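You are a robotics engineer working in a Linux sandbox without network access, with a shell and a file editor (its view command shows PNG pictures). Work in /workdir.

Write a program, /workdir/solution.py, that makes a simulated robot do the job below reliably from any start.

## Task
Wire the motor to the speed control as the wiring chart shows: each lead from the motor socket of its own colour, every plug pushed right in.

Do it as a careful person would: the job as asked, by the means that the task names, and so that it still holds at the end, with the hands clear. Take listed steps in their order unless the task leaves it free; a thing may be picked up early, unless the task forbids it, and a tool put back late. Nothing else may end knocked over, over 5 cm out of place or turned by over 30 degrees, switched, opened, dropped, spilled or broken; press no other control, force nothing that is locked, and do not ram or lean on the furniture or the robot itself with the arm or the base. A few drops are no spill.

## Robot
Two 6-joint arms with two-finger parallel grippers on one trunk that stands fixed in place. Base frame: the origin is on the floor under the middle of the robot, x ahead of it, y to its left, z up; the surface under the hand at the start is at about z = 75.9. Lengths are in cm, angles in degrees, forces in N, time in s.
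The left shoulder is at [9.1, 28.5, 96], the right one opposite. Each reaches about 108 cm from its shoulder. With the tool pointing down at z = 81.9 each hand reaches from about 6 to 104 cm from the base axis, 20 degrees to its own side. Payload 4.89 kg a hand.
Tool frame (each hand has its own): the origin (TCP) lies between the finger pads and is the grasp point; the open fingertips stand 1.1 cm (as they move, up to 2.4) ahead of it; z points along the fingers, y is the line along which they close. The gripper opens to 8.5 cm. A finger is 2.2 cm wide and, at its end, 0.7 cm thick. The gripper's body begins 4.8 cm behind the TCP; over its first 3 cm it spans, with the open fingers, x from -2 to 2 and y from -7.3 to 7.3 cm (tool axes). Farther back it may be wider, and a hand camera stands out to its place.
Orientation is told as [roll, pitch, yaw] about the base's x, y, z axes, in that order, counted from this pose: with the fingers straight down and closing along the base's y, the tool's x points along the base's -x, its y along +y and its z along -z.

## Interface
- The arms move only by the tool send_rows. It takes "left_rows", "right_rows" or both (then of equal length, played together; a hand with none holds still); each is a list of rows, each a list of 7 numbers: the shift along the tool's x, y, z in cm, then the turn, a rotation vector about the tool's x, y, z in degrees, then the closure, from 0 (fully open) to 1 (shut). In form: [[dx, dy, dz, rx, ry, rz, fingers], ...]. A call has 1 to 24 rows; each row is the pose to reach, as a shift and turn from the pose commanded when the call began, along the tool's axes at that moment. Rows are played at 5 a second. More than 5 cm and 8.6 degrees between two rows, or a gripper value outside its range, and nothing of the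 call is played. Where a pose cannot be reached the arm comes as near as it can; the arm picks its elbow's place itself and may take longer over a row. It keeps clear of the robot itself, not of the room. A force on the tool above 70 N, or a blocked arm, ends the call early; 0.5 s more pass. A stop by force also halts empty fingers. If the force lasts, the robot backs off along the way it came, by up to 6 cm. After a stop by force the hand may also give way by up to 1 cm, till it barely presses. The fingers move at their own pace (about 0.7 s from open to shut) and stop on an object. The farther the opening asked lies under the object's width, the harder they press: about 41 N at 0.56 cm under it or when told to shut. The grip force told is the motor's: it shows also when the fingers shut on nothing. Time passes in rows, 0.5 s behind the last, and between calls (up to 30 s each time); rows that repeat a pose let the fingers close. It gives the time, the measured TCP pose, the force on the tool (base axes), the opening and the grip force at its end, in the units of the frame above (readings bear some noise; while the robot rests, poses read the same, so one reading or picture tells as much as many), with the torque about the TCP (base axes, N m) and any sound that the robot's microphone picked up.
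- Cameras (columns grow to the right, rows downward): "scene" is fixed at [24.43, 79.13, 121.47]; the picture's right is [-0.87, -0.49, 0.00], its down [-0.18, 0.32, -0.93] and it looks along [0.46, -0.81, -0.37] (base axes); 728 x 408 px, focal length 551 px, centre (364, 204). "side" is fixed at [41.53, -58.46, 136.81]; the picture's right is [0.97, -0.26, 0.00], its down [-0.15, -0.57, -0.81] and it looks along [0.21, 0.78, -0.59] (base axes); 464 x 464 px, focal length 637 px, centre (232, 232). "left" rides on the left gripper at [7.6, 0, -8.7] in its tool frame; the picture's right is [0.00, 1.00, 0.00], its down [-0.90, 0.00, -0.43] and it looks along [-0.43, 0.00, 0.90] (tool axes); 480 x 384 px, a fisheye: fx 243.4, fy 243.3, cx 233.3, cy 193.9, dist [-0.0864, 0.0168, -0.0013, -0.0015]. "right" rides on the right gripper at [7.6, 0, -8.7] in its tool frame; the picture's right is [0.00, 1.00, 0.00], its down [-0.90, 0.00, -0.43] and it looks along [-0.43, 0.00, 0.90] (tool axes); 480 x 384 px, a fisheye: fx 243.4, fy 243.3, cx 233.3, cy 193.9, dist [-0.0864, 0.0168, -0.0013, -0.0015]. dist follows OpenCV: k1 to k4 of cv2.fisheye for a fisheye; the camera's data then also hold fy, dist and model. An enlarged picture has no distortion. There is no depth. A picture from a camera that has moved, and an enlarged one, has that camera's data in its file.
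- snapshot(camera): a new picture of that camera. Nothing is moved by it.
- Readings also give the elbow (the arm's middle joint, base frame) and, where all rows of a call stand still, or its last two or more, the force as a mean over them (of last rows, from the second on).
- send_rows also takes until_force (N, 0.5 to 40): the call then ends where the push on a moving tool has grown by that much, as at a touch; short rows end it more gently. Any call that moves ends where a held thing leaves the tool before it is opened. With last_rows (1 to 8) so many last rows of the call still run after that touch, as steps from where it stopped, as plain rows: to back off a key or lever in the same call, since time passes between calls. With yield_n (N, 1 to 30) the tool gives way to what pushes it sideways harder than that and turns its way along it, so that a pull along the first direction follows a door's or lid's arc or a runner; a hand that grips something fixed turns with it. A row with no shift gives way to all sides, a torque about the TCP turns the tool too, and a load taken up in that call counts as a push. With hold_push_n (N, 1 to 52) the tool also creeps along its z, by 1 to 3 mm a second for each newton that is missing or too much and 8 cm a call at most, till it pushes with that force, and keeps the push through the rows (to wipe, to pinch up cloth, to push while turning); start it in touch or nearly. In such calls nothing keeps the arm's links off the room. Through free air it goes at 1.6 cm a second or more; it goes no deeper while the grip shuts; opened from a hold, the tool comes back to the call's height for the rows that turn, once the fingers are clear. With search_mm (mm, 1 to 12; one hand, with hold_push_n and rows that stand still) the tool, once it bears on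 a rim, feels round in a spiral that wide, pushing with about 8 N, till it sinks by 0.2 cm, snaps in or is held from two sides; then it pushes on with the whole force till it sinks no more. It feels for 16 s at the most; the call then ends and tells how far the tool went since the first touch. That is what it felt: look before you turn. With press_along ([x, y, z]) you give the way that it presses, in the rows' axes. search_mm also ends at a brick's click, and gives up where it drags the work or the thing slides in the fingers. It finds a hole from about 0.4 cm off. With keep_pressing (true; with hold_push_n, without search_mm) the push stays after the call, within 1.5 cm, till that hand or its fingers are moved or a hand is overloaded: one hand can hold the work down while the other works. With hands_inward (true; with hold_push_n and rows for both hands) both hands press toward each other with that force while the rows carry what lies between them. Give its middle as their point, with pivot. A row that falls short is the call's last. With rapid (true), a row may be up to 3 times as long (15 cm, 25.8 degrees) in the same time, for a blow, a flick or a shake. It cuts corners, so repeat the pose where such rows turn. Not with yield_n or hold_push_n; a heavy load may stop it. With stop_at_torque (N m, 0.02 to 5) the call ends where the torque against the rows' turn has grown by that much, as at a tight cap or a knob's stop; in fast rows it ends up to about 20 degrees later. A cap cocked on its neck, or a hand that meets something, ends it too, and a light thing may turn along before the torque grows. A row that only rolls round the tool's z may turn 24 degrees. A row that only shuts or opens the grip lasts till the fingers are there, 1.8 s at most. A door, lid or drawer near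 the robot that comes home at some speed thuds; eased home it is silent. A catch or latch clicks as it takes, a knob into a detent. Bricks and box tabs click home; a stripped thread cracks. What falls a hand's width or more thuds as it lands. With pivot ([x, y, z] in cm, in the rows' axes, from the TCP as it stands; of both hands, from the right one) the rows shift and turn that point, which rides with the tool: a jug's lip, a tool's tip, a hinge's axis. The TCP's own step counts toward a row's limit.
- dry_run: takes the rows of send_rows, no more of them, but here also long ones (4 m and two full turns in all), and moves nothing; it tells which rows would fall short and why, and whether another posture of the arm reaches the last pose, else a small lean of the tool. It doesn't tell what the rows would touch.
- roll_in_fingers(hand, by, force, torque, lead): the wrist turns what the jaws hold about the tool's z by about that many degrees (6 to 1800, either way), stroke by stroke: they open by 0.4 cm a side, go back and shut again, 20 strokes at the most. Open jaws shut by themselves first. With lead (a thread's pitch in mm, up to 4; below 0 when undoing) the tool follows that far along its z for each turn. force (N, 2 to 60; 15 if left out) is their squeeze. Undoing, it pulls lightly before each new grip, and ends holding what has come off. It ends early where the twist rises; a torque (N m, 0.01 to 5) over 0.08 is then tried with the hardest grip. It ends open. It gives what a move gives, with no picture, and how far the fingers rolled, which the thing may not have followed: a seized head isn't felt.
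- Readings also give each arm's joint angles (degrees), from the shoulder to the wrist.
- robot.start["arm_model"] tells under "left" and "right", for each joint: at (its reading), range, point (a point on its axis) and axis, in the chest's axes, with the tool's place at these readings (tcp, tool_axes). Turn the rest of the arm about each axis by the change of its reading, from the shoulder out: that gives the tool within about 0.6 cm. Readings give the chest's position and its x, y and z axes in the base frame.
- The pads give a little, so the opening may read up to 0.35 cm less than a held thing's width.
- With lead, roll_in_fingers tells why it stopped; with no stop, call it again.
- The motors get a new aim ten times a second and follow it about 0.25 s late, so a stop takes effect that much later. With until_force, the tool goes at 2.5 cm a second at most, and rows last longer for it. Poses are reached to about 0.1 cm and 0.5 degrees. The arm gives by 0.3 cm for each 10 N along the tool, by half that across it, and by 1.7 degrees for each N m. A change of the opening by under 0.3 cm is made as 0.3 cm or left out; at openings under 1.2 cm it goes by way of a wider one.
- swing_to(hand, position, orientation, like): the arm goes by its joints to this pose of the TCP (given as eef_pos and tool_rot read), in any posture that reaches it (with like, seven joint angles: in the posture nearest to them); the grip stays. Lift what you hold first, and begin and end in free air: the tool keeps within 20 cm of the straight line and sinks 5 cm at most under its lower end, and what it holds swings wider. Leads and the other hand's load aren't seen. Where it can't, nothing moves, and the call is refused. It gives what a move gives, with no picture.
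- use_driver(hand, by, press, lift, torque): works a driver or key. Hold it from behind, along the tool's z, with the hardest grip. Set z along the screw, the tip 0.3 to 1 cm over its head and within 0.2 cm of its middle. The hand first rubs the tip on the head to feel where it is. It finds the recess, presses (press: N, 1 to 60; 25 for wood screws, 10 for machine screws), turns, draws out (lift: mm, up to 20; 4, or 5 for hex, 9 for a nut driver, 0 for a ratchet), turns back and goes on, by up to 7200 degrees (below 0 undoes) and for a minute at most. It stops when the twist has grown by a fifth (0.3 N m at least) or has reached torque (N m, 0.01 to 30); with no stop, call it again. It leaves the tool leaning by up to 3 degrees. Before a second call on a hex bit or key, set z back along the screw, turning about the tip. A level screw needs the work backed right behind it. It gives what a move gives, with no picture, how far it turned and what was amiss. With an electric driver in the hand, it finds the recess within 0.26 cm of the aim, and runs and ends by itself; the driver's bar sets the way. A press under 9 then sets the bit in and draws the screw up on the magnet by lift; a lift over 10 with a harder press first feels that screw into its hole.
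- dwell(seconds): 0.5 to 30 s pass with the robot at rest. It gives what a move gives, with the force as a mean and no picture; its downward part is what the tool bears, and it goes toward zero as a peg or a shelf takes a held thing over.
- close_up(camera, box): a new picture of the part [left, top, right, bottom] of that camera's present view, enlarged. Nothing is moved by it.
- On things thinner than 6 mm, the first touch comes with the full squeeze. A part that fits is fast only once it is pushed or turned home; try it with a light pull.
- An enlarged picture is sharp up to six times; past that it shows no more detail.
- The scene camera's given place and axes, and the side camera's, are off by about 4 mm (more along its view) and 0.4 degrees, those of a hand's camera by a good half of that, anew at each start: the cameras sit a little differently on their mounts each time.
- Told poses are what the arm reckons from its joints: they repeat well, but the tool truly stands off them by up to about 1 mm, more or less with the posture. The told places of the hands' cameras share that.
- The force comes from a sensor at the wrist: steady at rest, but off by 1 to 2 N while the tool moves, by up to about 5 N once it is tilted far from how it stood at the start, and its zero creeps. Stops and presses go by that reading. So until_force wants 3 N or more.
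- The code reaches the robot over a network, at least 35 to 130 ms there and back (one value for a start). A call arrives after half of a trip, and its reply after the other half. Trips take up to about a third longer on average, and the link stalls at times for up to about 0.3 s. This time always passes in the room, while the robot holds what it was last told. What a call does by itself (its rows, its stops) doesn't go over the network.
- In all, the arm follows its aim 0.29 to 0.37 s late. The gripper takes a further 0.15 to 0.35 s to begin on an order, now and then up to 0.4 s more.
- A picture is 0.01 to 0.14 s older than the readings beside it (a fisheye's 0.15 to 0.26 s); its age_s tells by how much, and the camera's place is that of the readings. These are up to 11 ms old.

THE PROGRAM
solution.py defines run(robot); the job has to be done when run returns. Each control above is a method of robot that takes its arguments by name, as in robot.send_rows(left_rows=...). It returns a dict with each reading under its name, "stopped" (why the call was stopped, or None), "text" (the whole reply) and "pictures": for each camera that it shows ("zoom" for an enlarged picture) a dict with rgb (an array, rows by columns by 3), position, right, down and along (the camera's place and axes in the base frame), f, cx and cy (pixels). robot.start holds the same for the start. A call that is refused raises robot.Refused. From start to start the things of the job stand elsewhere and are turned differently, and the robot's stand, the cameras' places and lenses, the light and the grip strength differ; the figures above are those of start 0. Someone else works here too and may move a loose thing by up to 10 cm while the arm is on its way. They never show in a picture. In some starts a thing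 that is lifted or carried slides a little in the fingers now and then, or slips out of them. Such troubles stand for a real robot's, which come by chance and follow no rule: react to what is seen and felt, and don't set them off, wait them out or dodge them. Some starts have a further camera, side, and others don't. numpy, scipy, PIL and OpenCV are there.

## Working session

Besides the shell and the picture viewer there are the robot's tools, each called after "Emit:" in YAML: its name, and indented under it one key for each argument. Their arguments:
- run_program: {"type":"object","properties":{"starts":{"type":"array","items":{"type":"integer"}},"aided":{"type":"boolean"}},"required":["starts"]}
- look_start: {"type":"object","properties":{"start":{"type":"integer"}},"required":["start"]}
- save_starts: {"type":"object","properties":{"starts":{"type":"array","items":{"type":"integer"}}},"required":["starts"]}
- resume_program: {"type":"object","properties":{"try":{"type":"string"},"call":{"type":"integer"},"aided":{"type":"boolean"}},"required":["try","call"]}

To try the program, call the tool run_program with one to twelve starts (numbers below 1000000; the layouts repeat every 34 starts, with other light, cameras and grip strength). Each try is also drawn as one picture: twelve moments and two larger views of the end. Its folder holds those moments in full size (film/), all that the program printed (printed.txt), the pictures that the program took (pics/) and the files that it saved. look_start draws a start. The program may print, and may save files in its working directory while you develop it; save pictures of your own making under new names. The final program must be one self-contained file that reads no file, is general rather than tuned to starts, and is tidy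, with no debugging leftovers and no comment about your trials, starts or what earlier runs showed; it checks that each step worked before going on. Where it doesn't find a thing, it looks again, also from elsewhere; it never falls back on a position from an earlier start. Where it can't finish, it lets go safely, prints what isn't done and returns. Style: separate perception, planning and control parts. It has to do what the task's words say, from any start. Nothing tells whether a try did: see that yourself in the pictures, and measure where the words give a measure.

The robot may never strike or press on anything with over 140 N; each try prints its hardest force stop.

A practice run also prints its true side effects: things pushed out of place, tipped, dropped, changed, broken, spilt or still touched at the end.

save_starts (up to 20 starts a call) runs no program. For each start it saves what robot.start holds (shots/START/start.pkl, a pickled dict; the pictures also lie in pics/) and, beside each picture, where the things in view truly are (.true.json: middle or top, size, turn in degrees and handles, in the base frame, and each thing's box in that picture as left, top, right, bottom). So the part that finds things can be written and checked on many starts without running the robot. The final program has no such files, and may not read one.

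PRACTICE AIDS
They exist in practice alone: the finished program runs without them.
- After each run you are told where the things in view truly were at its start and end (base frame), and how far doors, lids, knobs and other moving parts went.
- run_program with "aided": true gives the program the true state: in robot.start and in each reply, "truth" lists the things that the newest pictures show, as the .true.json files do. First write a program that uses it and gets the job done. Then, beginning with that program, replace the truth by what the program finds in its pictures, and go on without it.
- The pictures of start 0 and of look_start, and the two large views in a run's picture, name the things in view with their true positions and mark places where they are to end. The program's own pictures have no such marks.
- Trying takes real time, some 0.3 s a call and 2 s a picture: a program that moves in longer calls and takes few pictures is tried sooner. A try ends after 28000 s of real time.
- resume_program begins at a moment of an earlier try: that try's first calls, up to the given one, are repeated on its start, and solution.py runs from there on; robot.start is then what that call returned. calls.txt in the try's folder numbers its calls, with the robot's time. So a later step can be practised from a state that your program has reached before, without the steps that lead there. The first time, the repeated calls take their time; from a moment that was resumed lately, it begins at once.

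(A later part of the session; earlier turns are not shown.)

```bash
cd /workdir; cat src/70_arm.py src/80_job.py
```

```text
# ======================================================================================
# Control
# ======================================================================================

SAFE_Z, CARRY_Z = BENCH_Z + 13.0, BENCH_Z + 9.8
MAX_TRIES = 36
# Places (sideways, up) to try the pin at, and the steps (push, pitch) of rocking it in.
PROBES = ((0, 0.04), (0, 0.18), (0, -0.1), (0, 0.32), (0.15, 0.08), (-0.15, 0.08), (0, -0.25))
ROCKING = ((0.4, 0), (0.8, -1.2), (0.85, -2.5), (0.85, -3.8), (0.85, -2), (0.85, 0), (0.85, 2), (0.85, 3.8),
           (0.85, 2), (0.85, 0), (0.65, 0))


class Arm:
    """One arm with its gripper and camera."""

    def __init__(self, robot, side):
        self.robot, self.side, self.reading = robot, side, robot.start
        chest = Frame(np.array(robot.start["chest position"]), np.array(robot.start["chest axes"]).T)
        self.reach = Reach(robot.start["arm_model"][side], chest)
        self.lens = Picture(robot.start["pictures"][side])
        self.mount = self.pose.relative(self.lens.frame)
        self.mount_error = np.zeros(6)
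        self.closure = 1 - min(self.opening / FULL_OPENING, 1.0)
        self.sightings, self.sounds = [], ""

    @property
    def pose(self):
        return Frame(np.array(self.reading[self.side + "_eef_pos"]),
                     turn("xyz", self.reading[self.side + "_tool_rot"]))

    @property
    def force(self):
        return np.array(self.reading[self.side + "_wrist_force"])

    @property
    def opening(self):
        return self.reading[self.side + "_grip_width"]

    def hears(self, sound):
        """Whether this sound was heard since it was last asked for."""
        heard, self.sounds = sound in self.sounds, self.sounds.replace(sound, "")
        return heard

    def _listen(self, reply):
        self.sounds += "".join(line for line in reply["text"].splitlines() if line.startswith("heard"))
        return reply

    def _steps(self, start, goal, step):
        """Poses from start to goal; the wrist turns the way that its range allows."""
        yaw = wrap(goal.yaw - start.yaw)
        twist = self.reach.twist(goal) - self.reach.twist(start)
        yaw += 360 * round((twist - yaw) / 360)
        lean = turn("z", -start.yaw) @ start.axes
        change = Rotation.from_matrix(lean.T @ turn("z", -goal.yaw) @ goal.axes).as_rotvec()
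        angle = abs(yaw) + np.degrees(np.linalg.norm(change))
        count = int(max(np.linalg.norm(goal.origin - start.origin) / step, angle / 7.5)) + 1
        return [Frame(self.reach.round_shoulder(start.origin, goal.origin, t),
                      turn("z", start.yaw + t * yaw) @ lean @ Rotation.from_rotvec(t * change).as_matrix())
                for t in np.arange(1, count + 1) / count]

    def _path(self, goals, step):
        path = [self.pose]
        for goal in goals:
            path += self._steps(path[-1], goal, step)
        return path

    def _rows(self, start, poses):
        local = [start.relative(pose) for pose in poses]
        return {self.side + "_rows": [
            [*(TOOL_IN_HAND @ p.origin).tolist(),
             *(TOOL_IN_HAND @ Rotation.from_matrix(p.axes).as_rotvec(degrees=True)).tolist(),
             float(self.closure)] for p in local]}

    def move(self, *goals, step=3.5, settle=0, **options):
        """Goes through the poses, `step` cm a row; tells whether nothing stopped it."""
        path = self._path(goals, step)
        path += [path[-1]] * settle
        for first in range(0, len(path) - 1, 22):
            rows = self._rows(path[first], path[first + 1:first + 23])
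            self.reading = self._listen(self.robot.send_rows(**rows, **options))
            if self.reading["stopped"]:
                return False
        return True

    def go(self, *goals, **options):
        """Like move, through free air; tells whether the hand got there."""
        return self.move(*goals, **options) and self.is_at(goals[-1])

    def travel(self, goal, **options):
        """Goes to a pose by a way that keeps the fingers over everything on the bench."""
        ways = [pose.shifted(UP * (SAFE_Z - pose.origin[2])) for pose in (self.pose, goal) if pose.origin[2] < SAFE_Z - 0.5]
        return self.go(*ways, goal, **options)

    def park(self):
        rest = Frame.level([38, np.copysign(38, self.reach.shoulder[1]), BENCH_Z + 30], 0)
        if not self.is_at(rest):
            self.travel(rest)

    def is_at(self, goal):
        miss = self.pose.relative(goal)
        return np.linalg.norm(miss.origin) < 0.5 and Rotation.from_matrix(miss.axes).magnitude() < 0.04

    def open_to(self, opening):
        """Sets the opening that the fingers take with the next move."""
        self.closure = 1 - opening / FULL_OPENING

    def grip(self, opening):
        self.open_to(opening)
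        self.move(self.pose, settle=2)

    def release(self, opening=None):
        """Opens the fingers a little and draws the hand back."""
        self.grip(opening or max(self.opening + 0.9 * (self.closure == 1), 2.2))
        self.go(self.pose.moved(0, 0, 7))

    @property
    def holds_plug(self):
        """Whether the shut fingers stand as far apart as a plug is wide or long."""
        return self.closure == 1 and (abs(self.opening - 2 * BODY_HALF_WIDTH) < 0.2
                                      or abs(self.opening - 2 * BODY_HALF_LENGTH) < 0.35)

    def look(self, points):
        """An enlarged picture that shows these points, with the camera's corrected place."""
        local = self.pose.holding(self.mount).inner(np.reshape(points, (-1, 3)))
        slopes = np.clip(local[:, :2] / np.maximum(local[:, 2:], 1.0), -1.3, 1.3)
        low, high = slopes.min(0), slopes.max(0)
        corners = self.lens.pixels(np.array([[x, y, 1.0] for x in (low[0], high[0]) for y in (low[1], high[1])]))
        size = self.lens.rgb.shape[1::-1]
        top_left = np.clip(corners.min(0), 0, np.subtract(size, 40))
        bottom_right = np.clip(corners.max(0), top_left + 40, size)
        box = [int(round(v)) for v in (*top_left, *bottom_right)]
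        picture = Picture(self._listen(self.robot.close_up(camera=self.side, box=box))["pictures"]["zoom"])
        picture.told = picture.frame
        picture.frame = remounted(picture.told, self.mount_error)
        return picture


class Job:
    """Finds the boxes, reads the chart and plugs the leads in one end at a time."""

    def __init__(self, robot):
        self.robot = robot
        self.arms = [Arm(robot, side) for side in ("left", "right")]
        self.active, self.workers = None, []
        self.boxes, self.sockets = {}, []
        self.view, self.loose, self.mirages = None, [], []

    def use(self, arm):
        """Clears the bench for one arm."""
        for other in self.arms:
            if other is not arm:
                other.park()
        self.active = arm
        return arm

    @property
    def bench(self):
        return self.boxes["control"]

    @property
    def solids(self):
        return fixtures(self.boxes) + [plug_solid(s.seat) for s in self.sockets if s.filled]

    # ---------------------------------------------------------------- boxes and chart

    def chart_guesses(self):
        """Where the speed control may be: by the first pictures, then by looking round."""
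        def ranked(pictures):
            found = [f for data in pictures.values() for f in find_charts(Picture(data))]
            return [frame for _, frame in sorted(found, key=lambda f: -f[0])[:3]]

        yield from ranked(self.robot.start["pictures"])
        self.use(None)
        for camera in set(self.robot.start["pictures"]) - {arm.side for arm in self.arms}:
            yield from ranked(self.robot.snapshot(camera=camera)["pictures"])
        for arm, yaw in itertools.product(self.arms, (0, -45, 45)):
            self.use(None)
            arm.go(Frame(arm.pose.origin, turn("z", yaw) @ turn("y", -30)), settle=2)
            yield from ranked(self.robot.snapshot(camera=arm.side)["pictures"])

    def find_boxes(self):
        for guess in self.chart_guesses():
            arm = max(self.arms, key=lambda a: a.reach.margin(camera_at(guess.point(-19, -8, 36), guess.yaw)))
            pose = overview_pose(arm.reach, guess, -8, lean=20)
            if pose is None:
                continue
            self.use(arm).open_to(FULL_OPENING)
            arm.travel(pose, settle=2)
            picture = arm.look(Block(guess, (0, BOX_DEPTH), (-35, 14), (0, BOX_HEIGHT)).corners)
            for _, control in find_charts(picture)[:1]:
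                motor = find_motor_box(picture, control)
                if motor is not None and self.read_boxes({"control": control, "motor": motor}):
                    return True
        return False

    def read_boxes(self, guesses):
        """Measures both boxes and reads which colour goes into each of their sockets."""
        def ease(arm, name):
            return min(arm.reach.margin(pose) for pose in survey_poses(guesses[name]))

        self.boxes, self.sockets, self.workers = dict(guesses), [], []
        for arm in self.arms:
            arm.sightings = []
        for name, read in (("control", read_chart), ("motor", socket_colours)):
            picture = self.survey(max(self.arms, key=lambda arm: ease(arm, name)), name)
            if picture is None:
                return False
            colours, sureness = read(picture, self.boxes[name])
            log(name, self.boxes[name].origin, self.boxes[name].yaw, colours, sureness)
            if sureness < 0.3:
                return False
            self.sockets += [Socket(name, colour, Frame(point, self.boxes[name].axes))
                             for colour, point in zip(colours, socket_points(self.boxes[name]))]
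        for arm in self.arms:
            name = max(guesses, key=lambda name: ease(arm, name))
            if arm not in self.workers and ease(arm, name) > 0:
                self.survey(arm, name)
        return True

    def survey(self, arm, name):
        """Measures a box and how the arm's camera sits; gives a picture of the box, or None."""
        box, sightings = self.boxes[name], []
        self.use(arm).open_to(FULL_OPENING)
        for pose in survey_poses(box):
            if arm.reach.allows(pose) and arm.travel(pose, settle=2):
                picture = arm.look(Block(box, (0, 6), (-10.5, 10.5), (2, BOX_HEIGHT)).corners)
                pixels, clarity = find_sockets(picture, box, 1.5)
                sightings.append(Sighting(name, picture, picture.told, pixels, clarity > 0.9))
                log('survey', arm.side, name, clarity)
        if len(sightings) < 2 or not np.any([s.clear for s in sightings], axis=0).all():
            return None
        boxes, error, misfit = fit_survey(arm.sightings + sightings, self.boxes)
        log('fit', arm.side, error, misfit * 1000)
        if misfit > 0.003:
            return None
        if not any(s.box == name for s in self.sockets):
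            self.boxes[name] = boxes[name]
        arm.sightings += sightings
        arm.mount_error = error
        if arm not in self.workers:
            self.workers.append(arm)
        picture = sightings[0].picture
        picture.frame = remounted(picture.told, error)
        return picture

    # ---------------------------------------------------------------- loose plugs

    def find_plugs(self):
        """Looks for the loose plugs, from more sides while some are missing."""
        wanted = [s.colour for s in self.sockets if not s.filled]
        middle = self.bench.inner(self.boxes["motor"].origin)[1] / 2
        self.loose, self.view = [], None
        for y, strips in ((middle, (-27, 0, 27)), (middle - 20, (-18, 4)), (middle + 20, (-4, 22))):
            arm = self.active if self.view is None else max(
                self.workers, key=lambda a: a.reach.margin(camera_at(self.bench.point(-19, y, 36), self.bench.yaw)))
            pose = overview_pose(arm.reach, self.bench, y)
            if pose is None:
                continue
            self.use(arm).open_to(FULL_OPENING)
            arm.travel(pose, settle=2)
            pictures = [arm.look(Block(self.bench, (-20, 1), (y + s - 15, y + s + 15), (0,)).corners) for s in strips]
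            view = BenchView(pictures, self.bench, (-24, 4), (y + strips[0] - 20, y + strips[-1] + 20), 0.15, self.solids)
            self.view = self.view or view
            found = sorted(self.loose + view.plugs(set(wanted)), key=lambda plug: -plug.score)
            self.loose = [plug for i, plug in enumerate(found) if not any(map(plug.is_same, found[:i] + self.mirages))]
            log('plugs', self, self.loose)
            clear = [plug.colour for plug in self.loose if plug.score > 0.65]
            if all(clear.count(colour) >= wanted.count(colour) for colour in wanted):
                break

    def look_closely(self, arm, plug, tries):
        """The plug as seen from straight above, or None if it is not there, and that view.

        With each try a less clear sight of it will do.
        """
        pose = close_view_pose(arm.reach, plug.frame, 24, self.solids)
        if pose is None:
            return None, None
        arm.open_to(2.4)
        arm.travel(pose, settle=2)
        picture = arm.look(Block(plug.frame, (-6.5, 6.5), (-6.5, 6.5), (0,)).corners)
        view = BenchView([picture], plug.frame, (-7, 7), (-7, 7), 0.08, self.solids)
        found = view.plugs(COLOURS, least=0.4)
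        log('close', self, found)
        again = next(filter(plug.is_same, found), None)
        self.loose = [other for other in found if other.score > 0.6 and other is not again]
        if again is not None:
            again.frame, clarity = fit_outline(picture, again.frame)
            log('outline', [again], clarity)
            if again.score + clarity > 1.65 - 0.15 * tries:
                return again, view
        self.mirages.append(plug)
        return None, view

    def pick_up(self, arm, plug, grasp):
        """Closes the fingers on a lying plug; gives its frame in the hand, or None."""
        above, landing, place = grasp.way_in
        arm.open_to(grasp.opening)
        if not arm.travel(above):
            return None
        arm.move(landing, step=0.5, until_force=5)
        if grasp.entry and np.linalg.norm(arm.pose.origin - landing.origin) < 0.55:
            arm.move(place.shifted(arm.pose.origin - landing.origin), step=0.4, until_force=5)
        log('down', arm.pose.relative(place).origin, arm.reading['stopped'] is not None)
        if np.linalg.norm(arm.pose.origin - place.origin) < 0.6:
            arm.grip(0)
            log('grip', arm.opening, arm.reading[arm.side + '_grasp_force'])
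            if arm.holds_plug:
                return Frame(arm.pose.inner(plug.frame.origin) * [1, 0, 1], grasp.grip.axes)
        arm.release(grasp.opening)
        return None

    def carry(self, arm, *goals):
        """Takes the held plug through these hand poses, gently; tells whether it came along."""
        arrived = arm.move(*goals, step=0.5, until_force=7, settle=2)
        log('carry', arrived, arm.opening, arm.reading['stopped'])
        return arrived and arm.holds_plug

    def carry_over(self, arm, goal):
        """Carries the plug to a hand pose, at a height where it passes over everything on the bench."""
        rise = max(CARRY_Z - arm.pose.origin[2], 0)
        lifted = arm.pose.moved(-0.2 * rise, 0, rise)
        return self.carry(arm, lifted, goal.shifted(UP * max(CARRY_Z - goal.origin[2], 0)), goal)

    def lay_down(self, arm, plug, grip, socket):
        """Lays the held plug on a clear spot, from which it can be taken to its socket."""
        takers = self.takers(socket)
        solids = self.solids + [plug_solid(other.frame) for other in self.loose]

        def is_usable(spot):
            leave, take = holding_pose(spot, grip), holding_pose(spot, grip_of())
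            return (arm.reach.allows(leave, 0.5) and any(a.reach.allows(take, 1.5) for a in takers)
                    and min(clearance(leave, arm.opening + 1, solids), clearance(take, 2.4, solids)) > 0.4)

        spot = next(filter(is_usable, free_spots(plug, self.bench, self.view)), None)
        log('spot', spot and self.bench.relative(spot))
        if spot is not None:
            lifted = arm.pose.shifted(self.bench.axes @ [-2.0, 0, 1.7])
            goal = holding_pose(spot.shifted(1.7 * UP), grip)
            midway = Frame((lifted.origin + goal.origin) / 2, goal.axes)
            if np.linalg.norm(goal.origin - lifted.origin) < 12 and clearance(midway, arm.opening, self.solids) > 0.5:
                self.carry(arm, lifted, goal)
            else:
                self.carry_over(arm, goal)
        self.let_go(arm)

    def let_go(self, arm):
        """Lowers whatever the fingers hold to the bench, opens them and lifts the hand."""
        if arm.closure == 1 and arm.opening > 0.1:
            lowest = BENCH_Z + FINGER_REACH + OVER_CORDS
            arm.move(arm.pose.shifted(UP * (lowest - arm.pose.origin[2])), step=0.3, until_force=3)
        arm.release()

    # ---------------------------------------------------------------- plugging in

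    def takers(self, socket):
        """The arms that can put a plug into a socket."""
        return [arm for arm in self.workers if lean_to_reach(arm.reach, socket) is not None]

    def choose_arm(self, plug, socket):
        def fitness(arm):
            takes = max(arm.reach.margin(holding_pose(plug.frame, grip_of(about))) for about in (0, 180))
            gives = arm.reach.margin(holding_pose(socket.seat, grip_of()))
            return takes > 0, arm in self.takers(socket), min(takes, gives, 3.0), arm is self.active
        return max(self.workers, key=fitness)

    def connect(self, plug, socket):
        """One try at getting a plug into its socket; it may only get the plug to a better place."""
        arm = self.use(self.choose_arm(plug, socket))
        plug, view = self.look_closely(arm, plug, socket.tries)
        if plug is None:
            return
        solids = self.solids + [plug_solid(other.frame) for other in self.loose]
        grasp = plan_grasp(plug, arm.reach, solids, view, lean_to_reach(arm.reach, socket) or 0, socket.tries)
        log('grasp', arm.side, grasp and (grasp.opening, grasp.cost, grasp.entry, grasp.hand.relative(plug.frame)))
        if grasp is None:
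            self.make_room(plug)
            return
        grip = self.pick_up(arm, plug, grasp)
        if grip is None:
            return
        for _ in range(2):
            if not (can_insert(arm.reach, socket, grip, self.solids)
                    and self.carry_over(arm, holding_pose(socket.seat.moved(-10.4, 0, 3.6), grip))):
                break
            grip = self.check_grip(arm, grip)
            if can_insert(arm.reach, socket, grip, self.solids) and self.insert(arm, socket, grip):
                return
        if arm.holds_plug:
            self.lay_down(arm, plug, grip, socket)
        else:
            self.let_go(arm)

    def check_grip(self, arm, grip):
        """How the plug sits in the hand now. What looks odd is checked against other backgrounds."""
        changes = []
        for _ in range(3):
            expected = arm.pose.holding(grip)
            picture = arm.look(Block(expected, (-2.8, 3.8), (-1.2, 1.2), (-0.7, 0.7)).corners)
            change, clarity = fit_held(picture, expected)
            log('held', change, clarity)
            changes.append(change if clarity > 0.55 else np.zeros(4))
            usual = clarity > 0.55 and (np.abs(changes[0]) < [0.3, 0.25, 0.1, 1.5]).all()
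            if usual or len(changes) == 3 or not self.carry(arm, arm.pose.shifted(-1.1 * UP)):
                break
        *shift, pitch = np.median(changes, axis=0)
        return grip.holding(Frame(np.array(shift), turn("y", pitch)))

    def insert(self, arm, socket, grip):
        """Feels the held plug into the hole and pushes it home; if that fails the hand backs off."""
        def pose(depth, y=0.0, z=0.0):
            return holding_pose(socket.seat.moved(depth - PIN_LENGTH, y, z), grip)

        if not self.carry(arm, pose(-2.4, 0, 3.6), pose(-2.4), pose(-1.3)):
            return False
        hole, clarity = find_hole(self.look_at_hole(arm, socket), socket.frame)
        y = socket.frame.inner(hole)[1] if clarity > 0.8 else 0.0
        log('hole', y, clarity)
        for dy, dz in PROBES:
            arm.move(pose(-0.5, y + dy, dz), pose(0.65, y + dy, dz), step=0.15, until_force=9)
            log('probe', dy, dz, socket.frame.inner(arm.pose.holding(grip).point(2.9)), arm.reading['stopped'] is not None)
            if socket.depth_of(arm.pose.holding(grip)) > 0.3:
                if self.push_home(arm, socket, grip):
                    return True
                break
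            arm.move(pose(-0.6, y + dy, dz), step=0.5)
        arm.move(pose(-3.0), step=0.5)
        return False

    def push_home(self, arm, socket, grip):
        """Pushes a plug whose pin is in the hole till it snaps in, rocking it if it binds, and lets go."""
        arm.hears("snap")
        arm.move(arm.pose.shifted(2.0 * socket.frame.axes[:, 0]), step=0.2, until_force=20)
        home = arm.hears("snap")
        log('push', socket.depth_of(arm.pose.holding(grip)), home)
        if not home:
            pin = arm.pose.holding(grip).moved(BODY_HALF_LENGTH + 1.0)
            arm.move(*(pin.holding(Frame(np.array([push, 0, 0]), turn("y", pitch))).holding(pin.relative(arm.pose))
                       for push, pitch in ROCKING))
            home = arm.hears("snap")
            log('rock', socket.depth_of(arm.pose.holding(grip)), home, arm.force)
        if home:
            socket.filled = True
            arm.release()
        return home

    def look_at_hole(self, arm, socket):
        return arm.look(Block(socket.frame, (0,), (-2, 2), (-2, 2)).corners)

    # ---------------------------------------------------------------- checking

    def look_from(self, pose):
        """The arm that gets its camera to a pose most easily, now there."""
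        arm = self.use(max(self.workers, key=lambda a: (min(a.reach.margin(pose), 1.0), a is self.active)))
        arm.open_to(FULL_OPENING)
        arm.travel(pose, settle=2)
        return arm

    def check_seats(self):
        """Looks at every filled socket and sees to those that are not; tells whether all were fine."""
        fine = True
        for name, box in self.boxes.items():
            unchecked = [s for s in self.sockets if s.filled and s.box == name]
            for y in (0, 6, -6):
                if not unchecked:
                    break
                arm = self.look_from(camera_at(box.point(-5, y, 25), box.yaw, 12))
                picture = arm.look(Block(box, (-6, 1), (-9, 9), (SOCKET_HEIGHT,)).corners)
                gaps = [seat_gap(picture, socket.seat) for socket in unchecked]
                log('seats', name, gaps)
                for socket, (gap, clarity) in zip(unchecked, gaps):
                    if clarity > 0.85 and gap > 0.28:
                        self.push_again(socket, gap)
                        fine = False
                unchecked = [socket for socket, (_, clarity) in zip(unchecked, gaps) if clarity <= 0.85]
            for socket in unchecked:
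                arm = self.look_from(survey_poses(socket.frame.moved(0, 0, -SOCKET_HEIGHT))[0])
                if find_hole(self.look_at_hole(arm, socket), socket.frame)[1] > 0.95:
                    socket.filled = fine = False
        return fine

    def take_seated(self, socket, gap=0.0):
        """Closes the fingers on a plug that is in a socket; gives the arm, and the plug's frame in the hand or None."""
        arm = self.use(max(self.workers, key=lambda a: a.reach.margin(holding_pose(socket.seat, grip_of()))))
        grip = grip_of(lean=lean_to_reach(arm.reach, socket) or 0, offset=-0.4)
        hand = holding_pose(socket.seat.moved(-gap), grip)
        arm.open_to(2.2)
        if arm.travel(hand.moved(0, 0, 6)) and arm.move(hand, step=0.5, until_force=5):
            arm.grip(0)
            if arm.holds_plug:
                return arm, grip
        arm.release()
        return arm, None

    def push_again(self, socket, gap):
        """Pushes a plug home that stands out of its socket."""
        arm, grip = self.take_seated(socket, gap)
        if grip is not None and not self.push_home(arm, socket, grip):
            arm.release()

    def make_room(self, plug):
        """Unplugs the plug that stands over a lying one and keeps the hand from it."""
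        def apart(socket):
            return np.linalg.norm((socket.seat.point(-1) - plug.frame.origin)[:2])

        socket = min((s for s in self.sockets if s.filled and apart(s) < 6), key=apart, default=None)
        log('room', socket and socket.colour)
        if socket is None:
            return
        arm, grip = self.take_seated(socket)
        if grip is not None:
            arm.move(arm.pose.shifted(-3.0 * socket.frame.axes[:, 0]), step=0.3, until_force=20)
            if arm.holds_plug and socket.depth_of(arm.pose.holding(grip)) < -0.5:
                socket.filled = False
                self.lay_down(arm, Plug(socket.colour, socket.seat, 1.0), grip, socket)
            else:
                arm.release()

    def haul_in(self, socket):
        """Draws in the plug for a socket if it hangs over the bench's edge; tells whether its cord was seen there."""
        cord = self.view.cord_across(socket.colour, 1.8 - BENCH_FRONT)
        log('haul', socket.colour, cord and self.bench.relative(cord))
        if cord is None:
            return False
        pinch, *way = haul_poses(cord, socket, partner_of(socket, self.sockets))
        arm = self.use(max(self.workers, key=lambda a: min(map(a.reach.margin, (pinch, *way)))))
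        arm.open_to(2.8)
        if arm.travel(pinch.moved(0, 0, 7)) and arm.move(pinch, step=0.3, until_force=4):
            arm.grip(0)
            log('pinch', arm.opening, arm.pose.relative(pinch))
            for pose in way:
                if arm.opening > 0.1:
                    arm.move(pose, step=0.5, until_force=4)
                    log('hauled', arm.opening, self.bench.relative(arm.pose), arm.reading['stopped'])
        self.let_go(arm)
        return True

    # ---------------------------------------------------------------- the whole job

    def wire(self):
        for _ in range(MAX_TRIES):
            empty = [socket for socket in self.sockets if not socket.filled]
            if not empty or [arm for arm in self.arms if arm.hears("pop")]:
                if self.check_seats() and not empty:
                    return
                continue
            self.find_plugs()
            pairs = pair_up(self.loose, self.sockets)
            if pairs:
                plug, socket = next_pair(pairs, self.sockets)
                log('NEXT', self, [plug], socket.box, socket.tries)
                self.connect(plug, socket)
                socket.tries += 1
            elif not any(map(self.haul_in, empty)):
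                if not self.mirages:
                    return
                self.mirages = []

    def finish(self):
        """Lets go of whatever is still held, takes the hands away and tells what is not done."""
        for arm in self.arms:
            if arm.closure == 1:
                self.let_go(arm)
        self.use(None)
        if len(self.sockets) < 2 * len(COLOURS):
            print("Not done: the wiring chart and the motor's sockets could not be read.")
        for socket in self.sockets:
            if not socket.filled:
                print(f"Not done: the {socket.colour} lead is not plugged into the {socket.box} box.")


def run(robot):
    job = Job(robot)
    try:
        if job.find_boxes():
            job.wire()
    except robot.Refused as refusal:
        print("The robot refused a call:", refusal)
    job.finish()
```

```bash
cd /workdir; cat src/20_picture.py src/40_plugs.py
```

```text
# ======================================================================================
# Perception
# ======================================================================================

class Picture:
    """An image together with the camera that took it."""

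    def __init__(self, data):
        self.rgb = np.asarray(data["rgb"], np.float32)
        self.frame = Frame(np.array(data["position"], float),
                           np.column_stack([data["right"], data["down"], data["along"]]))
        self.focal = np.array([data["f"], data.get("fy", data["f"])])
        self.centre = np.array([data["cx"], data["cy"]]) - 0.5
        self.dist = data["dist"] if data.get("model") == "fisheye" else None

    def pixels(self, local):
        """Where points that are given in the camera's own frame appear."""
        across, depth = local[..., :2], local[..., 2:]
        if self.dist is None:
            return self.centre + self.focal * across / np.maximum(depth, 1e-3)
        radius = np.maximum(np.linalg.norm(across, axis=-1, keepdims=True), 1e-9)
        angle = np.minimum(np.arctan2(radius, depth), 1.4)
        bent = angle * (1 + sum(k * angle ** (2 * i + 2) for i, k in enumerate(self.dist)))
        return self.centre + self.focal * across / radius * bent

    def project(self, points):
        return self.pixels(self.frame.inner(points))

    def sample(self, points, image=None):
        """The image at a 2D array of points, and which of them lie inside it."""
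        at = self.project(points).astype(np.float32)
        height, width = self.rgb.shape[:2]
        inside = (at >= 0).all(-1) & (at <= [width - 1, height - 1]).all(-1)
        at = np.clip(at, -2, max(height, width) + 1)
        return cv2.remap(self.rgb if image is None else image, at[..., 0], at[..., 1],
                         cv2.INTER_LINEAR, borderMode=cv2.BORDER_REPLICATE), inside


def ramp(value, low, high):
    return np.clip((value - low) / (high - low), 0.0, 1.0)


def hues(rgb):
    """How red, blue and yellow each pixel is, from 0 to 1."""
    r, g, b = rgb[..., 0], rgb[..., 1], rgb[..., 2]
    top = rgb.max(-1) + 0.04 * rgb.max()
    return {"red": ramp((r - np.maximum(g, b) - np.maximum(g - b, 0)) / top, 0.15, 0.4),
            "blue": ramp((b - np.maximum(r, 0.5 * (r + g))) / top, 0.12, 0.35),
            "yellow": ramp((np.minimum(r, g) - b - 0.5 * np.abs(r - g)) / top, 0.13, 0.33)}


def name_colours(samples):
    """Names five colour samples, each differently; also gives the worst fit, from 0 to 1."""
    samples = np.asarray(samples, float)
    brightest = samples[samples.min(1).argmax()]
    balanced = samples / np.maximum(brightest, 1.0)
    fit = hues(balanced)
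    fit["black"] = 1 - ramp(balanced.max(1), 0.3, 0.6)
    fit["white"] = ramp(balanced.min(1), 0.6, 0.95)
    table = np.column_stack([fit[colour] for colour in COLOURS])
    rows, columns = linear_sum_assignment(-table)
    return [COLOURS[c] for c in columns], float(table[rows, columns].min())


def find_charts(picture):
    """Likely frames of the speed control, found by the colour patches on its top, with their scores.

    A box's frame stands on the bench under its middle socket; x points into the box.
    """
    step, top_z = 0.3, BENCH_Z + BOX_HEIGHT
    x, y = np.meshgrid(np.arange(-20, 125, step), np.arange(-115, 115, step), indexing="ij")
    ground = np.dstack([x, y, np.full_like(x, top_z)])
    flat, inside = picture.sample(ground)
    blobs = []
    for strength in hues(flat).values():
        mask = ndimage.binary_opening((strength > 0.6) & inside, np.ones((4, 4)))
        _, _, stats, middles = cv2.connectedComponentsWithStats(mask.astype(np.uint8))
        areas = stats[:, cv2.CC_STAT_AREA] * step ** 2
        blobs.append([ground[0, 0, :2] + step * m[::-1] for m in middles[(areas > 2.5) & (areas < 10)]])
    found = []
    for trio in map(np.array, itertools.product(*blobs)):
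        if np.ptp(trio, axis=0).max() > 5 * SOCKET_PITCH:
            continue
        for places in itertools.permutations(range(-2, 3), 3):
            design = np.column_stack([np.ones(3), places])
            middle, stride = np.linalg.lstsq(design, trio, rcond=None)[0]
            miss = np.abs(design @ [middle, stride] - trio).max() + abs(np.linalg.norm(stride) - SOCKET_PITCH)
            box = Frame.level([*middle, BENCH_Z], heading(stride) - 90).moved(-PATCH_SETBACK)
            if miss < 0.6 and box.axes[:, 0] @ box.origin > 0:
                found.append((name_colours(chart_patches(picture, box))[1] * chart_paper(picture, box) - 0.5 * miss, box))
    return sorted((f for f in found if f[0] > 0.3), key=lambda f: -f[0])


def chart_patches(picture, control):
    """The colours of the chart's five patches, from right to left."""
    x, y = np.meshgrid(PATCH_SETBACK + np.linspace(-0.6, 0.6, 7), np.linspace(-0.7, 0.7, 7))
    return [np.median(picture.sample(control.point(x, y + k * SOCKET_PITCH, BOX_HEIGHT))[0], axis=(0, 1))
            for k in range(-2, 3)]


def chart_paper(picture, control):
    """How evenly white the chart is before and behind each of its patches, from 0 to 1."""
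    levels = []
    for k, rows in itertools.product(range(-2, 3), (np.linspace(0.8, 3.0, 9), np.linspace(6.1, 7.3, 5))):
        x, y = np.meshgrid(rows, k * SOCKET_PITCH + np.linspace(-1.5, 1.5, 13))
        paper, inside = picture.sample(control.point(x, y, BOX_HEIGHT))
        levels.append(np.percentile(paper.min(-1) * inside, 70))
    return float(ramp(min(levels) / max(*levels, 1.0), 0.4, 0.8))


# Rectangles round a plug as (weight, range along it, range to either side of it).
BODY_SHAPE = ((0.7, (-1.45, 1.45), (0.25, 0.62)), (0.1, (-1.45, 1.45), (-1, 0.25)), (0.3, (-3.2, -1.6), (-1, 0.2)),
              (-0.5, (-1.5, 1.5), (0.8, 1.3)), (-0.3, (1.7, 2.8), (0.2, 0.7)), (-0.2, (3.1, 4.2), (-1, 0.3)),
              (-0.2, (-2.8, -1.7), (0.5, 0.9)))
PIN_SHAPE = ((1.0, (1.9, 2.8), (-1, 0.2)), (-0.5, (1.9, 2.8), (0.4, 0.8)), (-0.5, (3.3, 4.2), (-1, 0.25)))
CORD_SHAPE = ((1.0, (-1.3, 1.3), (-1, 0.2)), (-1.0, (-1.3, 1.3), (0.6, 1.0)))


@dataclass
class Plug:
    """A plug's frame lies in the middle of its body, with x along the pin."""
    colour: str
    frame: Frame
    score: float

    def is_same(self, other):
        return self.colour == other.colour and np.linalg.norm(self.frame.origin - other.frame.origin) < 2.5


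def match(image, shape, step, yaw=0.0):
    """For each place: the weighted sum of the image's means over a shape's rectangles."""
    half = int(np.abs([(*along, across[1]) for _, along, across in shape]).max() / step) + 3
    x, y = np.mgrid[-half:half + 1, -half:half + 1] * step
    cos, sin = np.cos(np.radians(yaw)), np.sin(np.radians(yaw))
    along, across = cos * x + sin * y, np.abs(cos * y - sin * x)
    kernel = np.zeros(x.shape, np.float32)
    for weight, (back, front), (near, far) in shape:
        part = (ramp(np.minimum(along - back, front - along), -step, step)
                * ramp(np.minimum(across - near, far - across), -step, step))
        kernel += weight * part / part.sum()
    return cv2.filter2D(image, -1, kernel)


def local_mean(image, weight, radius):
    size = (2 * radius + 1,) * 2
    weight = weight.astype(np.float32)
    return cv2.blur(image * weight, size) / (cv2.blur(weight, size) + 1e-4)


def opened(image, width, step):
    """The image without the bright parts that are narrower than `width`."""
    size = 2 * round(width / step / 2) + 1
    return cv2.morphologyEx(image.astype(np.float32), cv2.MORPH_OPEN,
                            cv2.getStructuringElement(cv2.MORPH_ELLIPSE, (size, size)))


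def lead_maps(flat, seen, step):
    """For each lead colour, how much each cell of a flattened view of the bench looks like it."""
    bench = np.percentile(flat[seen], 70, axis=0) if seen.any() else np.full(3, 200.0)
    relative = cv2.GaussianBlur((flat / np.maximum(bench, 1.0)).astype(np.float32), (0, 0), 0.05 / step)
    maps = hues(np.minimum(relative, 1.3))
    coloured = np.minimum(sum(maps.values()), 1)
    dark = 1 - ramp(relative.max(-1), 0.44, 0.58)
    maps["black"] = (dark - opened(dark, 3.0, step)) * (1 - ramp(np.ptp(relative, axis=-1), 0.08, 0.13))
    # White is brighter and bluer than the bench is in full light, and stands out of its own shadow.
    pale = seen & (relative.min(-1) > 0.7) & (ndimage.maximum_filter(coloured, 2 * round(0.15 / step) + 1) < 0.2)
    shade = np.log(relative + 0.01) @ np.float32([-1, 0, 2])
    bare = pale
    for _ in range(3):
        lift = shade - local_mean(shade, bare, round(3.0 / step))
        bare = pale & (lift > -0.025) & (lift < 0.09)
    lift += 0.1 * ramp(flat[..., 2], 235, 250)
    maps["white"] = pale * ramp(lift, 0.02, 0.09) * ramp(shade - opened(shade, 1.9, step), 0.03, 0.09)
    return {colour: (value * seen).astype(np.float32) for colour, value in maps.items()}


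def pin_map(flat, step):
    """How much each cell looks like bare metal: a grey line that is darker than what lies beside it."""
    grey = cv2.GaussianBlur(np.log(flat.mean(-1) + 10), (0, 0), 0.07 / step)
    return ramp(-opened(-grey, 0.7, step) - grey, 0.05, 0.2) * (1 - np.minimum(sum(hues(flat).values()), 1))


class BenchView:
    """Pictures flattened onto a level frame's x and y, at the height of the plugs' middles."""

    def __init__(self, pictures, frame, xs, ys, step, solids=(), height=BODY_HALF_WIDTH):
        self.frame, self.step = Frame.level([*frame.origin[:2], BENCH_Z + height], frame.yaw), step
        self.corner = np.array([xs[0], ys[0]])
        points = self.frame.point(*np.meshgrid(np.arange(*xs, step), np.arange(*ys, step), indexing="ij"))
        self.flat, self.maps = np.zeros(points.shape, np.float32), {}
        offset = np.full(points.shape[:2], np.inf)
        for picture in pictures:
            flat, seen = picture.sample(points)
            hidden = np.zeros(picture.rgb.shape[:2], np.uint8)
            for solid in solids:
                outline = np.clip(picture.project(solid.corners), -1e4, 1e4)
                cv2.fillConvexPoly(hidden, cv2.convexHull(np.round(outline).astype(np.int32)), 1)
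            seen &= picture.sample(points, hidden)[0] == 0
            off_centre = np.abs(picture.project(points) / picture.rgb.shape[1::-1] - 0.5).max(-1)
            better = seen & (off_centre < offset)
            offset[better], self.flat[better] = off_centre[better], flat[better]
            for name, value in {**lead_maps(flat, seen, step), "pin": pin_map(flat, step)}.items():
                self.maps[name] = np.where(better, value, self.maps.get(name, 0)).astype(np.float32)
        self.seen = np.isfinite(offset)

    def plugs(self, colours, least=0.5):
        """The plugs of these colours that show, the clearest first."""
        yaws, found = np.arange(0, 360, 10), []
        pins = np.clip([match(self.maps["pin"], PIN_SHAPE, self.step, yaw) for yaw in yaws], 0, 0.5)
        for colour in colours:
            bulk = 0.5 * (self.maps[colour] + opened(self.maps[colour], 0.7, self.step))
            scores = np.array([match(bulk, BODY_SHAPE, self.step, yaw) for yaw in yaws]) * (0.75 + 0.7 * pins)
            best = scores.max(0) * self.seen
            while best.max() > least:
                i, j = np.unravel_index(best.argmax(), best.shape)
                k = scores[:, i, j].argmax()
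                yaw = yaws[k] + 10 * (peak(np.roll(scores[:, i, j], 1 - k)[:3])[0][0] - 1)
                origin = self.frame.point(*(self.corner + self.step * np.array([i, j])))
                found.append(Plug(colour, Frame.level(origin, self.frame.yaw + yaw), float(best[i, j])))
                tail = np.round([j, i] - 2.0 * turn("z", yaw)[1::-1, 0] / self.step).astype(int)
                cv2.line(best, (int(j), int(i)), tail.tolist(), 0, round(4.4 / self.step))
        return sorted(found, key=lambda plug: -plug.score)

    def cord_across(self, colour, x):
        """A frame on the cord of this colour where it runs across the line at `x`, or None."""
        yaws, row = np.arange(-60, 61, 10), round((x - self.corner[0]) / self.step)
        scores = np.array([match(self.maps[colour], CORD_SHAPE, self.step, yaw)[row] for yaw in yaws])
        (k, j), clarity = peak(scores)
        origin = self.frame.point(x, self.corner[1] + j * self.step, CORD_RADIUS - BODY_HALF_WIDTH)
        return Frame.level(origin, self.frame.yaw + yaws[0] + 10 * k) if clarity > 0.25 else None

    def strength(self, colours, points):
        """How much of these colours shows at a 2D array of points; 0 outside the view."""
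        at = ((self.frame.inner(points)[..., :2] - self.corner) / self.step).astype(np.float32)
        image = np.minimum(sum(self.maps[colour] for colour in colours), 1)
        return cv2.remap(image, at[..., 1], at[..., 0], cv2.INTER_LINEAR)


def find_hole(picture, socket):
    """Where a socket's hole appears on the face, as a point, and how clearly."""
    step = 0.025
    y, z = np.meshgrid(np.arange(-80, 81) * step, np.arange(-80, 81) * step)
    edges = edge_field(picture.sample(socket.point(0, y, z))[0], step)
    response = ring_response(edges, DISC_RADIUS, 0.07, step, 2) + ring_response(edges, HOLE_RADIUS, 0.03, step, 1)
    (i, j), clarity = peak(response[56:105, 56:105])
    return socket.point(0, (j - 24) * step, (i - 24) * step), clarity


def edge_maps(flat, step):
    """How clearly edges run across and along a flattened picture's first axis, from 0 to 1."""
    smooth = cv2.GaussianBlur(np.log(flat + 30), (0, 0), 1.0)
    return (g / (g + 1.5) for g in np.linalg.norm(np.gradient(smooth, step, axis=(0, 1)), axis=-1))


# A lying plug's outline from above, as shapes for crosswise and for lengthwise edges.
OUTLINE_ENDS = ((0.4, (1.47, 1.53), (0.15, 0.55)), (0.3, (-1.53, -1.47), (-1, 0.55)), (0.2, (2.8, 2.9), (-1, 0.1)),
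                (0.15, (-2.53, -2.47), (-1, 0.28)), (-0.5, (-1.2, 1.2), (-1, 0.45)))
OUTLINE_SIDES = ((1.0, (-1.4, 1.4), (0.61, 0.68)), (-0.4, (-1.2, 1.2), (-1, 0.35)), (0.6, (1.65, 2.75), (-1, 0.16)),
                 (-0.4, (1.7, 2.5), (0.32, 0.6)), (-0.3, (3.1, 3.9), (-1, 0.25)), (0.25, (-2.0, -1.6), (0.36, 0.44)),
                 (0.2, (-2.45, -2.0), (0.29, 0.37)), (-0.4, (-2.3, -1.65), (-1, 0.14)),
                 (0.15, (-3.6, -2.6), (0.16, 0.24)))


def fit_outline(picture, rough):
    """A lying plug's exact frame, whichever way round its rough one is, and how clearly its outline shows."""
    step, fits = 0.04, []
    x, y = np.meshgrid(np.arange(-130, 131) * step, np.arange(-35, 36) * step, indexing="ij")
    for first in (rough.yaw - 12, rough.yaw + 168):
        scores = []
        for yaw in first + 3 * np.arange(9):
            crosswise, lengthwise = edge_maps(picture.sample(Frame.level(rough.origin, yaw).point(x, y))[0], step)
            scores.append(match(crosswise, OUTLINE_ENDS, step) + match(lengthwise, OUTLINE_SIDES, step))
        (k, i, j), clarity = peak(np.array(scores)[:, 100:161, 23:48])
        fits.append((Frame.level(rough.origin, first + 3 * k).moved((i - 30) * step, (j - 12) * step), clarity))
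    return max(fits, key=lambda fit: fit[1])


def seat_gap(picture, seat):
    """How far a plug stands out from its seat, as seen from above, and how clearly a plug shows there."""
    step = 0.025
    x, y = np.meshgrid(np.arange(-200, 101) * step, np.arange(-50, 51) * step, indexing="ij")
    crosswise, lengthwise = edge_maps(picture.sample(seat.point(x, y, 0.45))[0], step)
    crosswise, lengthwise = ndimage.maximum_filter1d(crosswise, 3, 0), ndimage.maximum_filter1d(lengthwise, 9, 1)
    ends = [(0.6, (-1.52, -1.48), (0.3, 0.55)), (0.4, (1.48, 1.52), (-1, 0.5)), (-0.5, (-1.2, 1.2), (-1, 0.3))]
    sides = [(0.8, (-1.35, 0.6), (0.62, 0.68)), (-0.5, (-2.8, -1.8), (0.62, 0.68))]
    (row, _), clarity = peak((match(crosswise, ends, step) + match(lengthwise, sides, step))[140:215, 44:57])
    return (60 - row) * step, clarity


# The edges of a held plug that its own camera sees: the pin's tip, the top of the body's front and the
# bottom of its rear. Each has the middle and the radius of its rounding, and shapes for crosswise and
# lengthwise edges.
HELD_EDGES = (
    ((2.80, 0.0, 0.12), [(1, (-0.01, 0.01), (-1, 0.06))],
     [(0.8, (-0.55, -0.2), (0.14, 0.17)), (-0.8, (0.1, 0.45), (0.14, 0.17))]),
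    ((1.32, 0.47, 0.18), [(1, (-0.01, 0.01), (-1, 0.5))],
     [(0.4, (0.1, 0.45), (0.14, 0.17)), (-0.4, (-0.45, -0.1), (0.14, 0.17))]),
    ((-1.28, -0.44, -0.18), [(1, (-0.01, 0.01), (0.42, 0.5))],
     [(0.3, (0.15, 0.35), (0.58, 0.64)), (-0.3, (-0.35, -0.1), (0.58, 0.64))]))


def fit_held(picture, expected):
    """How far a held plug is off its expected frame (x, y, z, pitch), and how clearly its edges show."""
    step, first = 0.02, -4.8
    x, y = np.meshgrid(np.arange(first, 5.5, step), np.arange(-45, 46) * step, indexing="ij")
    crosswise, lengthwise = edge_maps(picture.sample(expected.point(x, y))[0], step)
    scores = [(match(crosswise, ends, step) + match(lengthwise, sides, step))[:, 33:58]
              for _, ends, sides in HELD_EDGES]
    camera = expected.inner(picture.frame.origin)

    def rows(along, height, pitch):
        """Where the edges show if the plug has slid forward, has risen and tips down by so much."""
        cos, sin = np.cos(np.radians(pitch)), np.sin(np.radians(pitch))
        for (forward, up, radius), _, _ in HELD_EDGES:
            ahead = (along + forward) * cos + up * sin - camera[0]
            below = camera[2] - height + (along + forward) * sin - up * cos
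            slope = np.tan(np.arctan2(ahead, below) + radius / np.hypot(ahead, below))
            yield (camera[0] + slope * camera[2] - first) / step

    spread = np.array([0.3, 0.08, 4.0])
    trials = np.meshgrid(np.linspace(-1.2, 1.2, 61), np.linspace(-0.6, 0.6, 21), np.linspace(-25, 25, 41))
    trial_rows = [np.clip(np.round(r).astype(int), 5, len(x) - 6).ravel() for r in rows(*trials)]
    oddness = np.sqrt(sum((t.ravel() / s) ** 2 for t, s in zip(trials, spread)))
    total = sum(ndimage.maximum_filter1d(s, 3, axis=0)[r] for s, r in zip(scores, trial_rows))
    trial, column = np.unravel_index((total - 0.03 * oddness[:, None]).argmax(), total.shape)
    left = max(column - 2, 0)
    peaks = [peak(s[r[trial] - 4:r[trial] + 5, left:column + 3]) for s, r in zip(scores, trial_rows)]
    seen = np.array([r[trial] - 4 + place[0] for r, (place, _) in zip(trial_rows, peaks)])
    along, height, pitch = least_squares(
        lambda v: np.concatenate([np.arcsinh((list(rows(*v)) - seen) / [0.7, 0.7, 1.2]), v / spread]), np.zeros(3)).x
    sideways = (left + peaks[0][0][1] - 12) * step
    shift = turn("y", pitch)[:, 0] * along + [0, sideways, height]
    return np.append(shift, pitch), min(clarity for _, clarity in peaks)
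```

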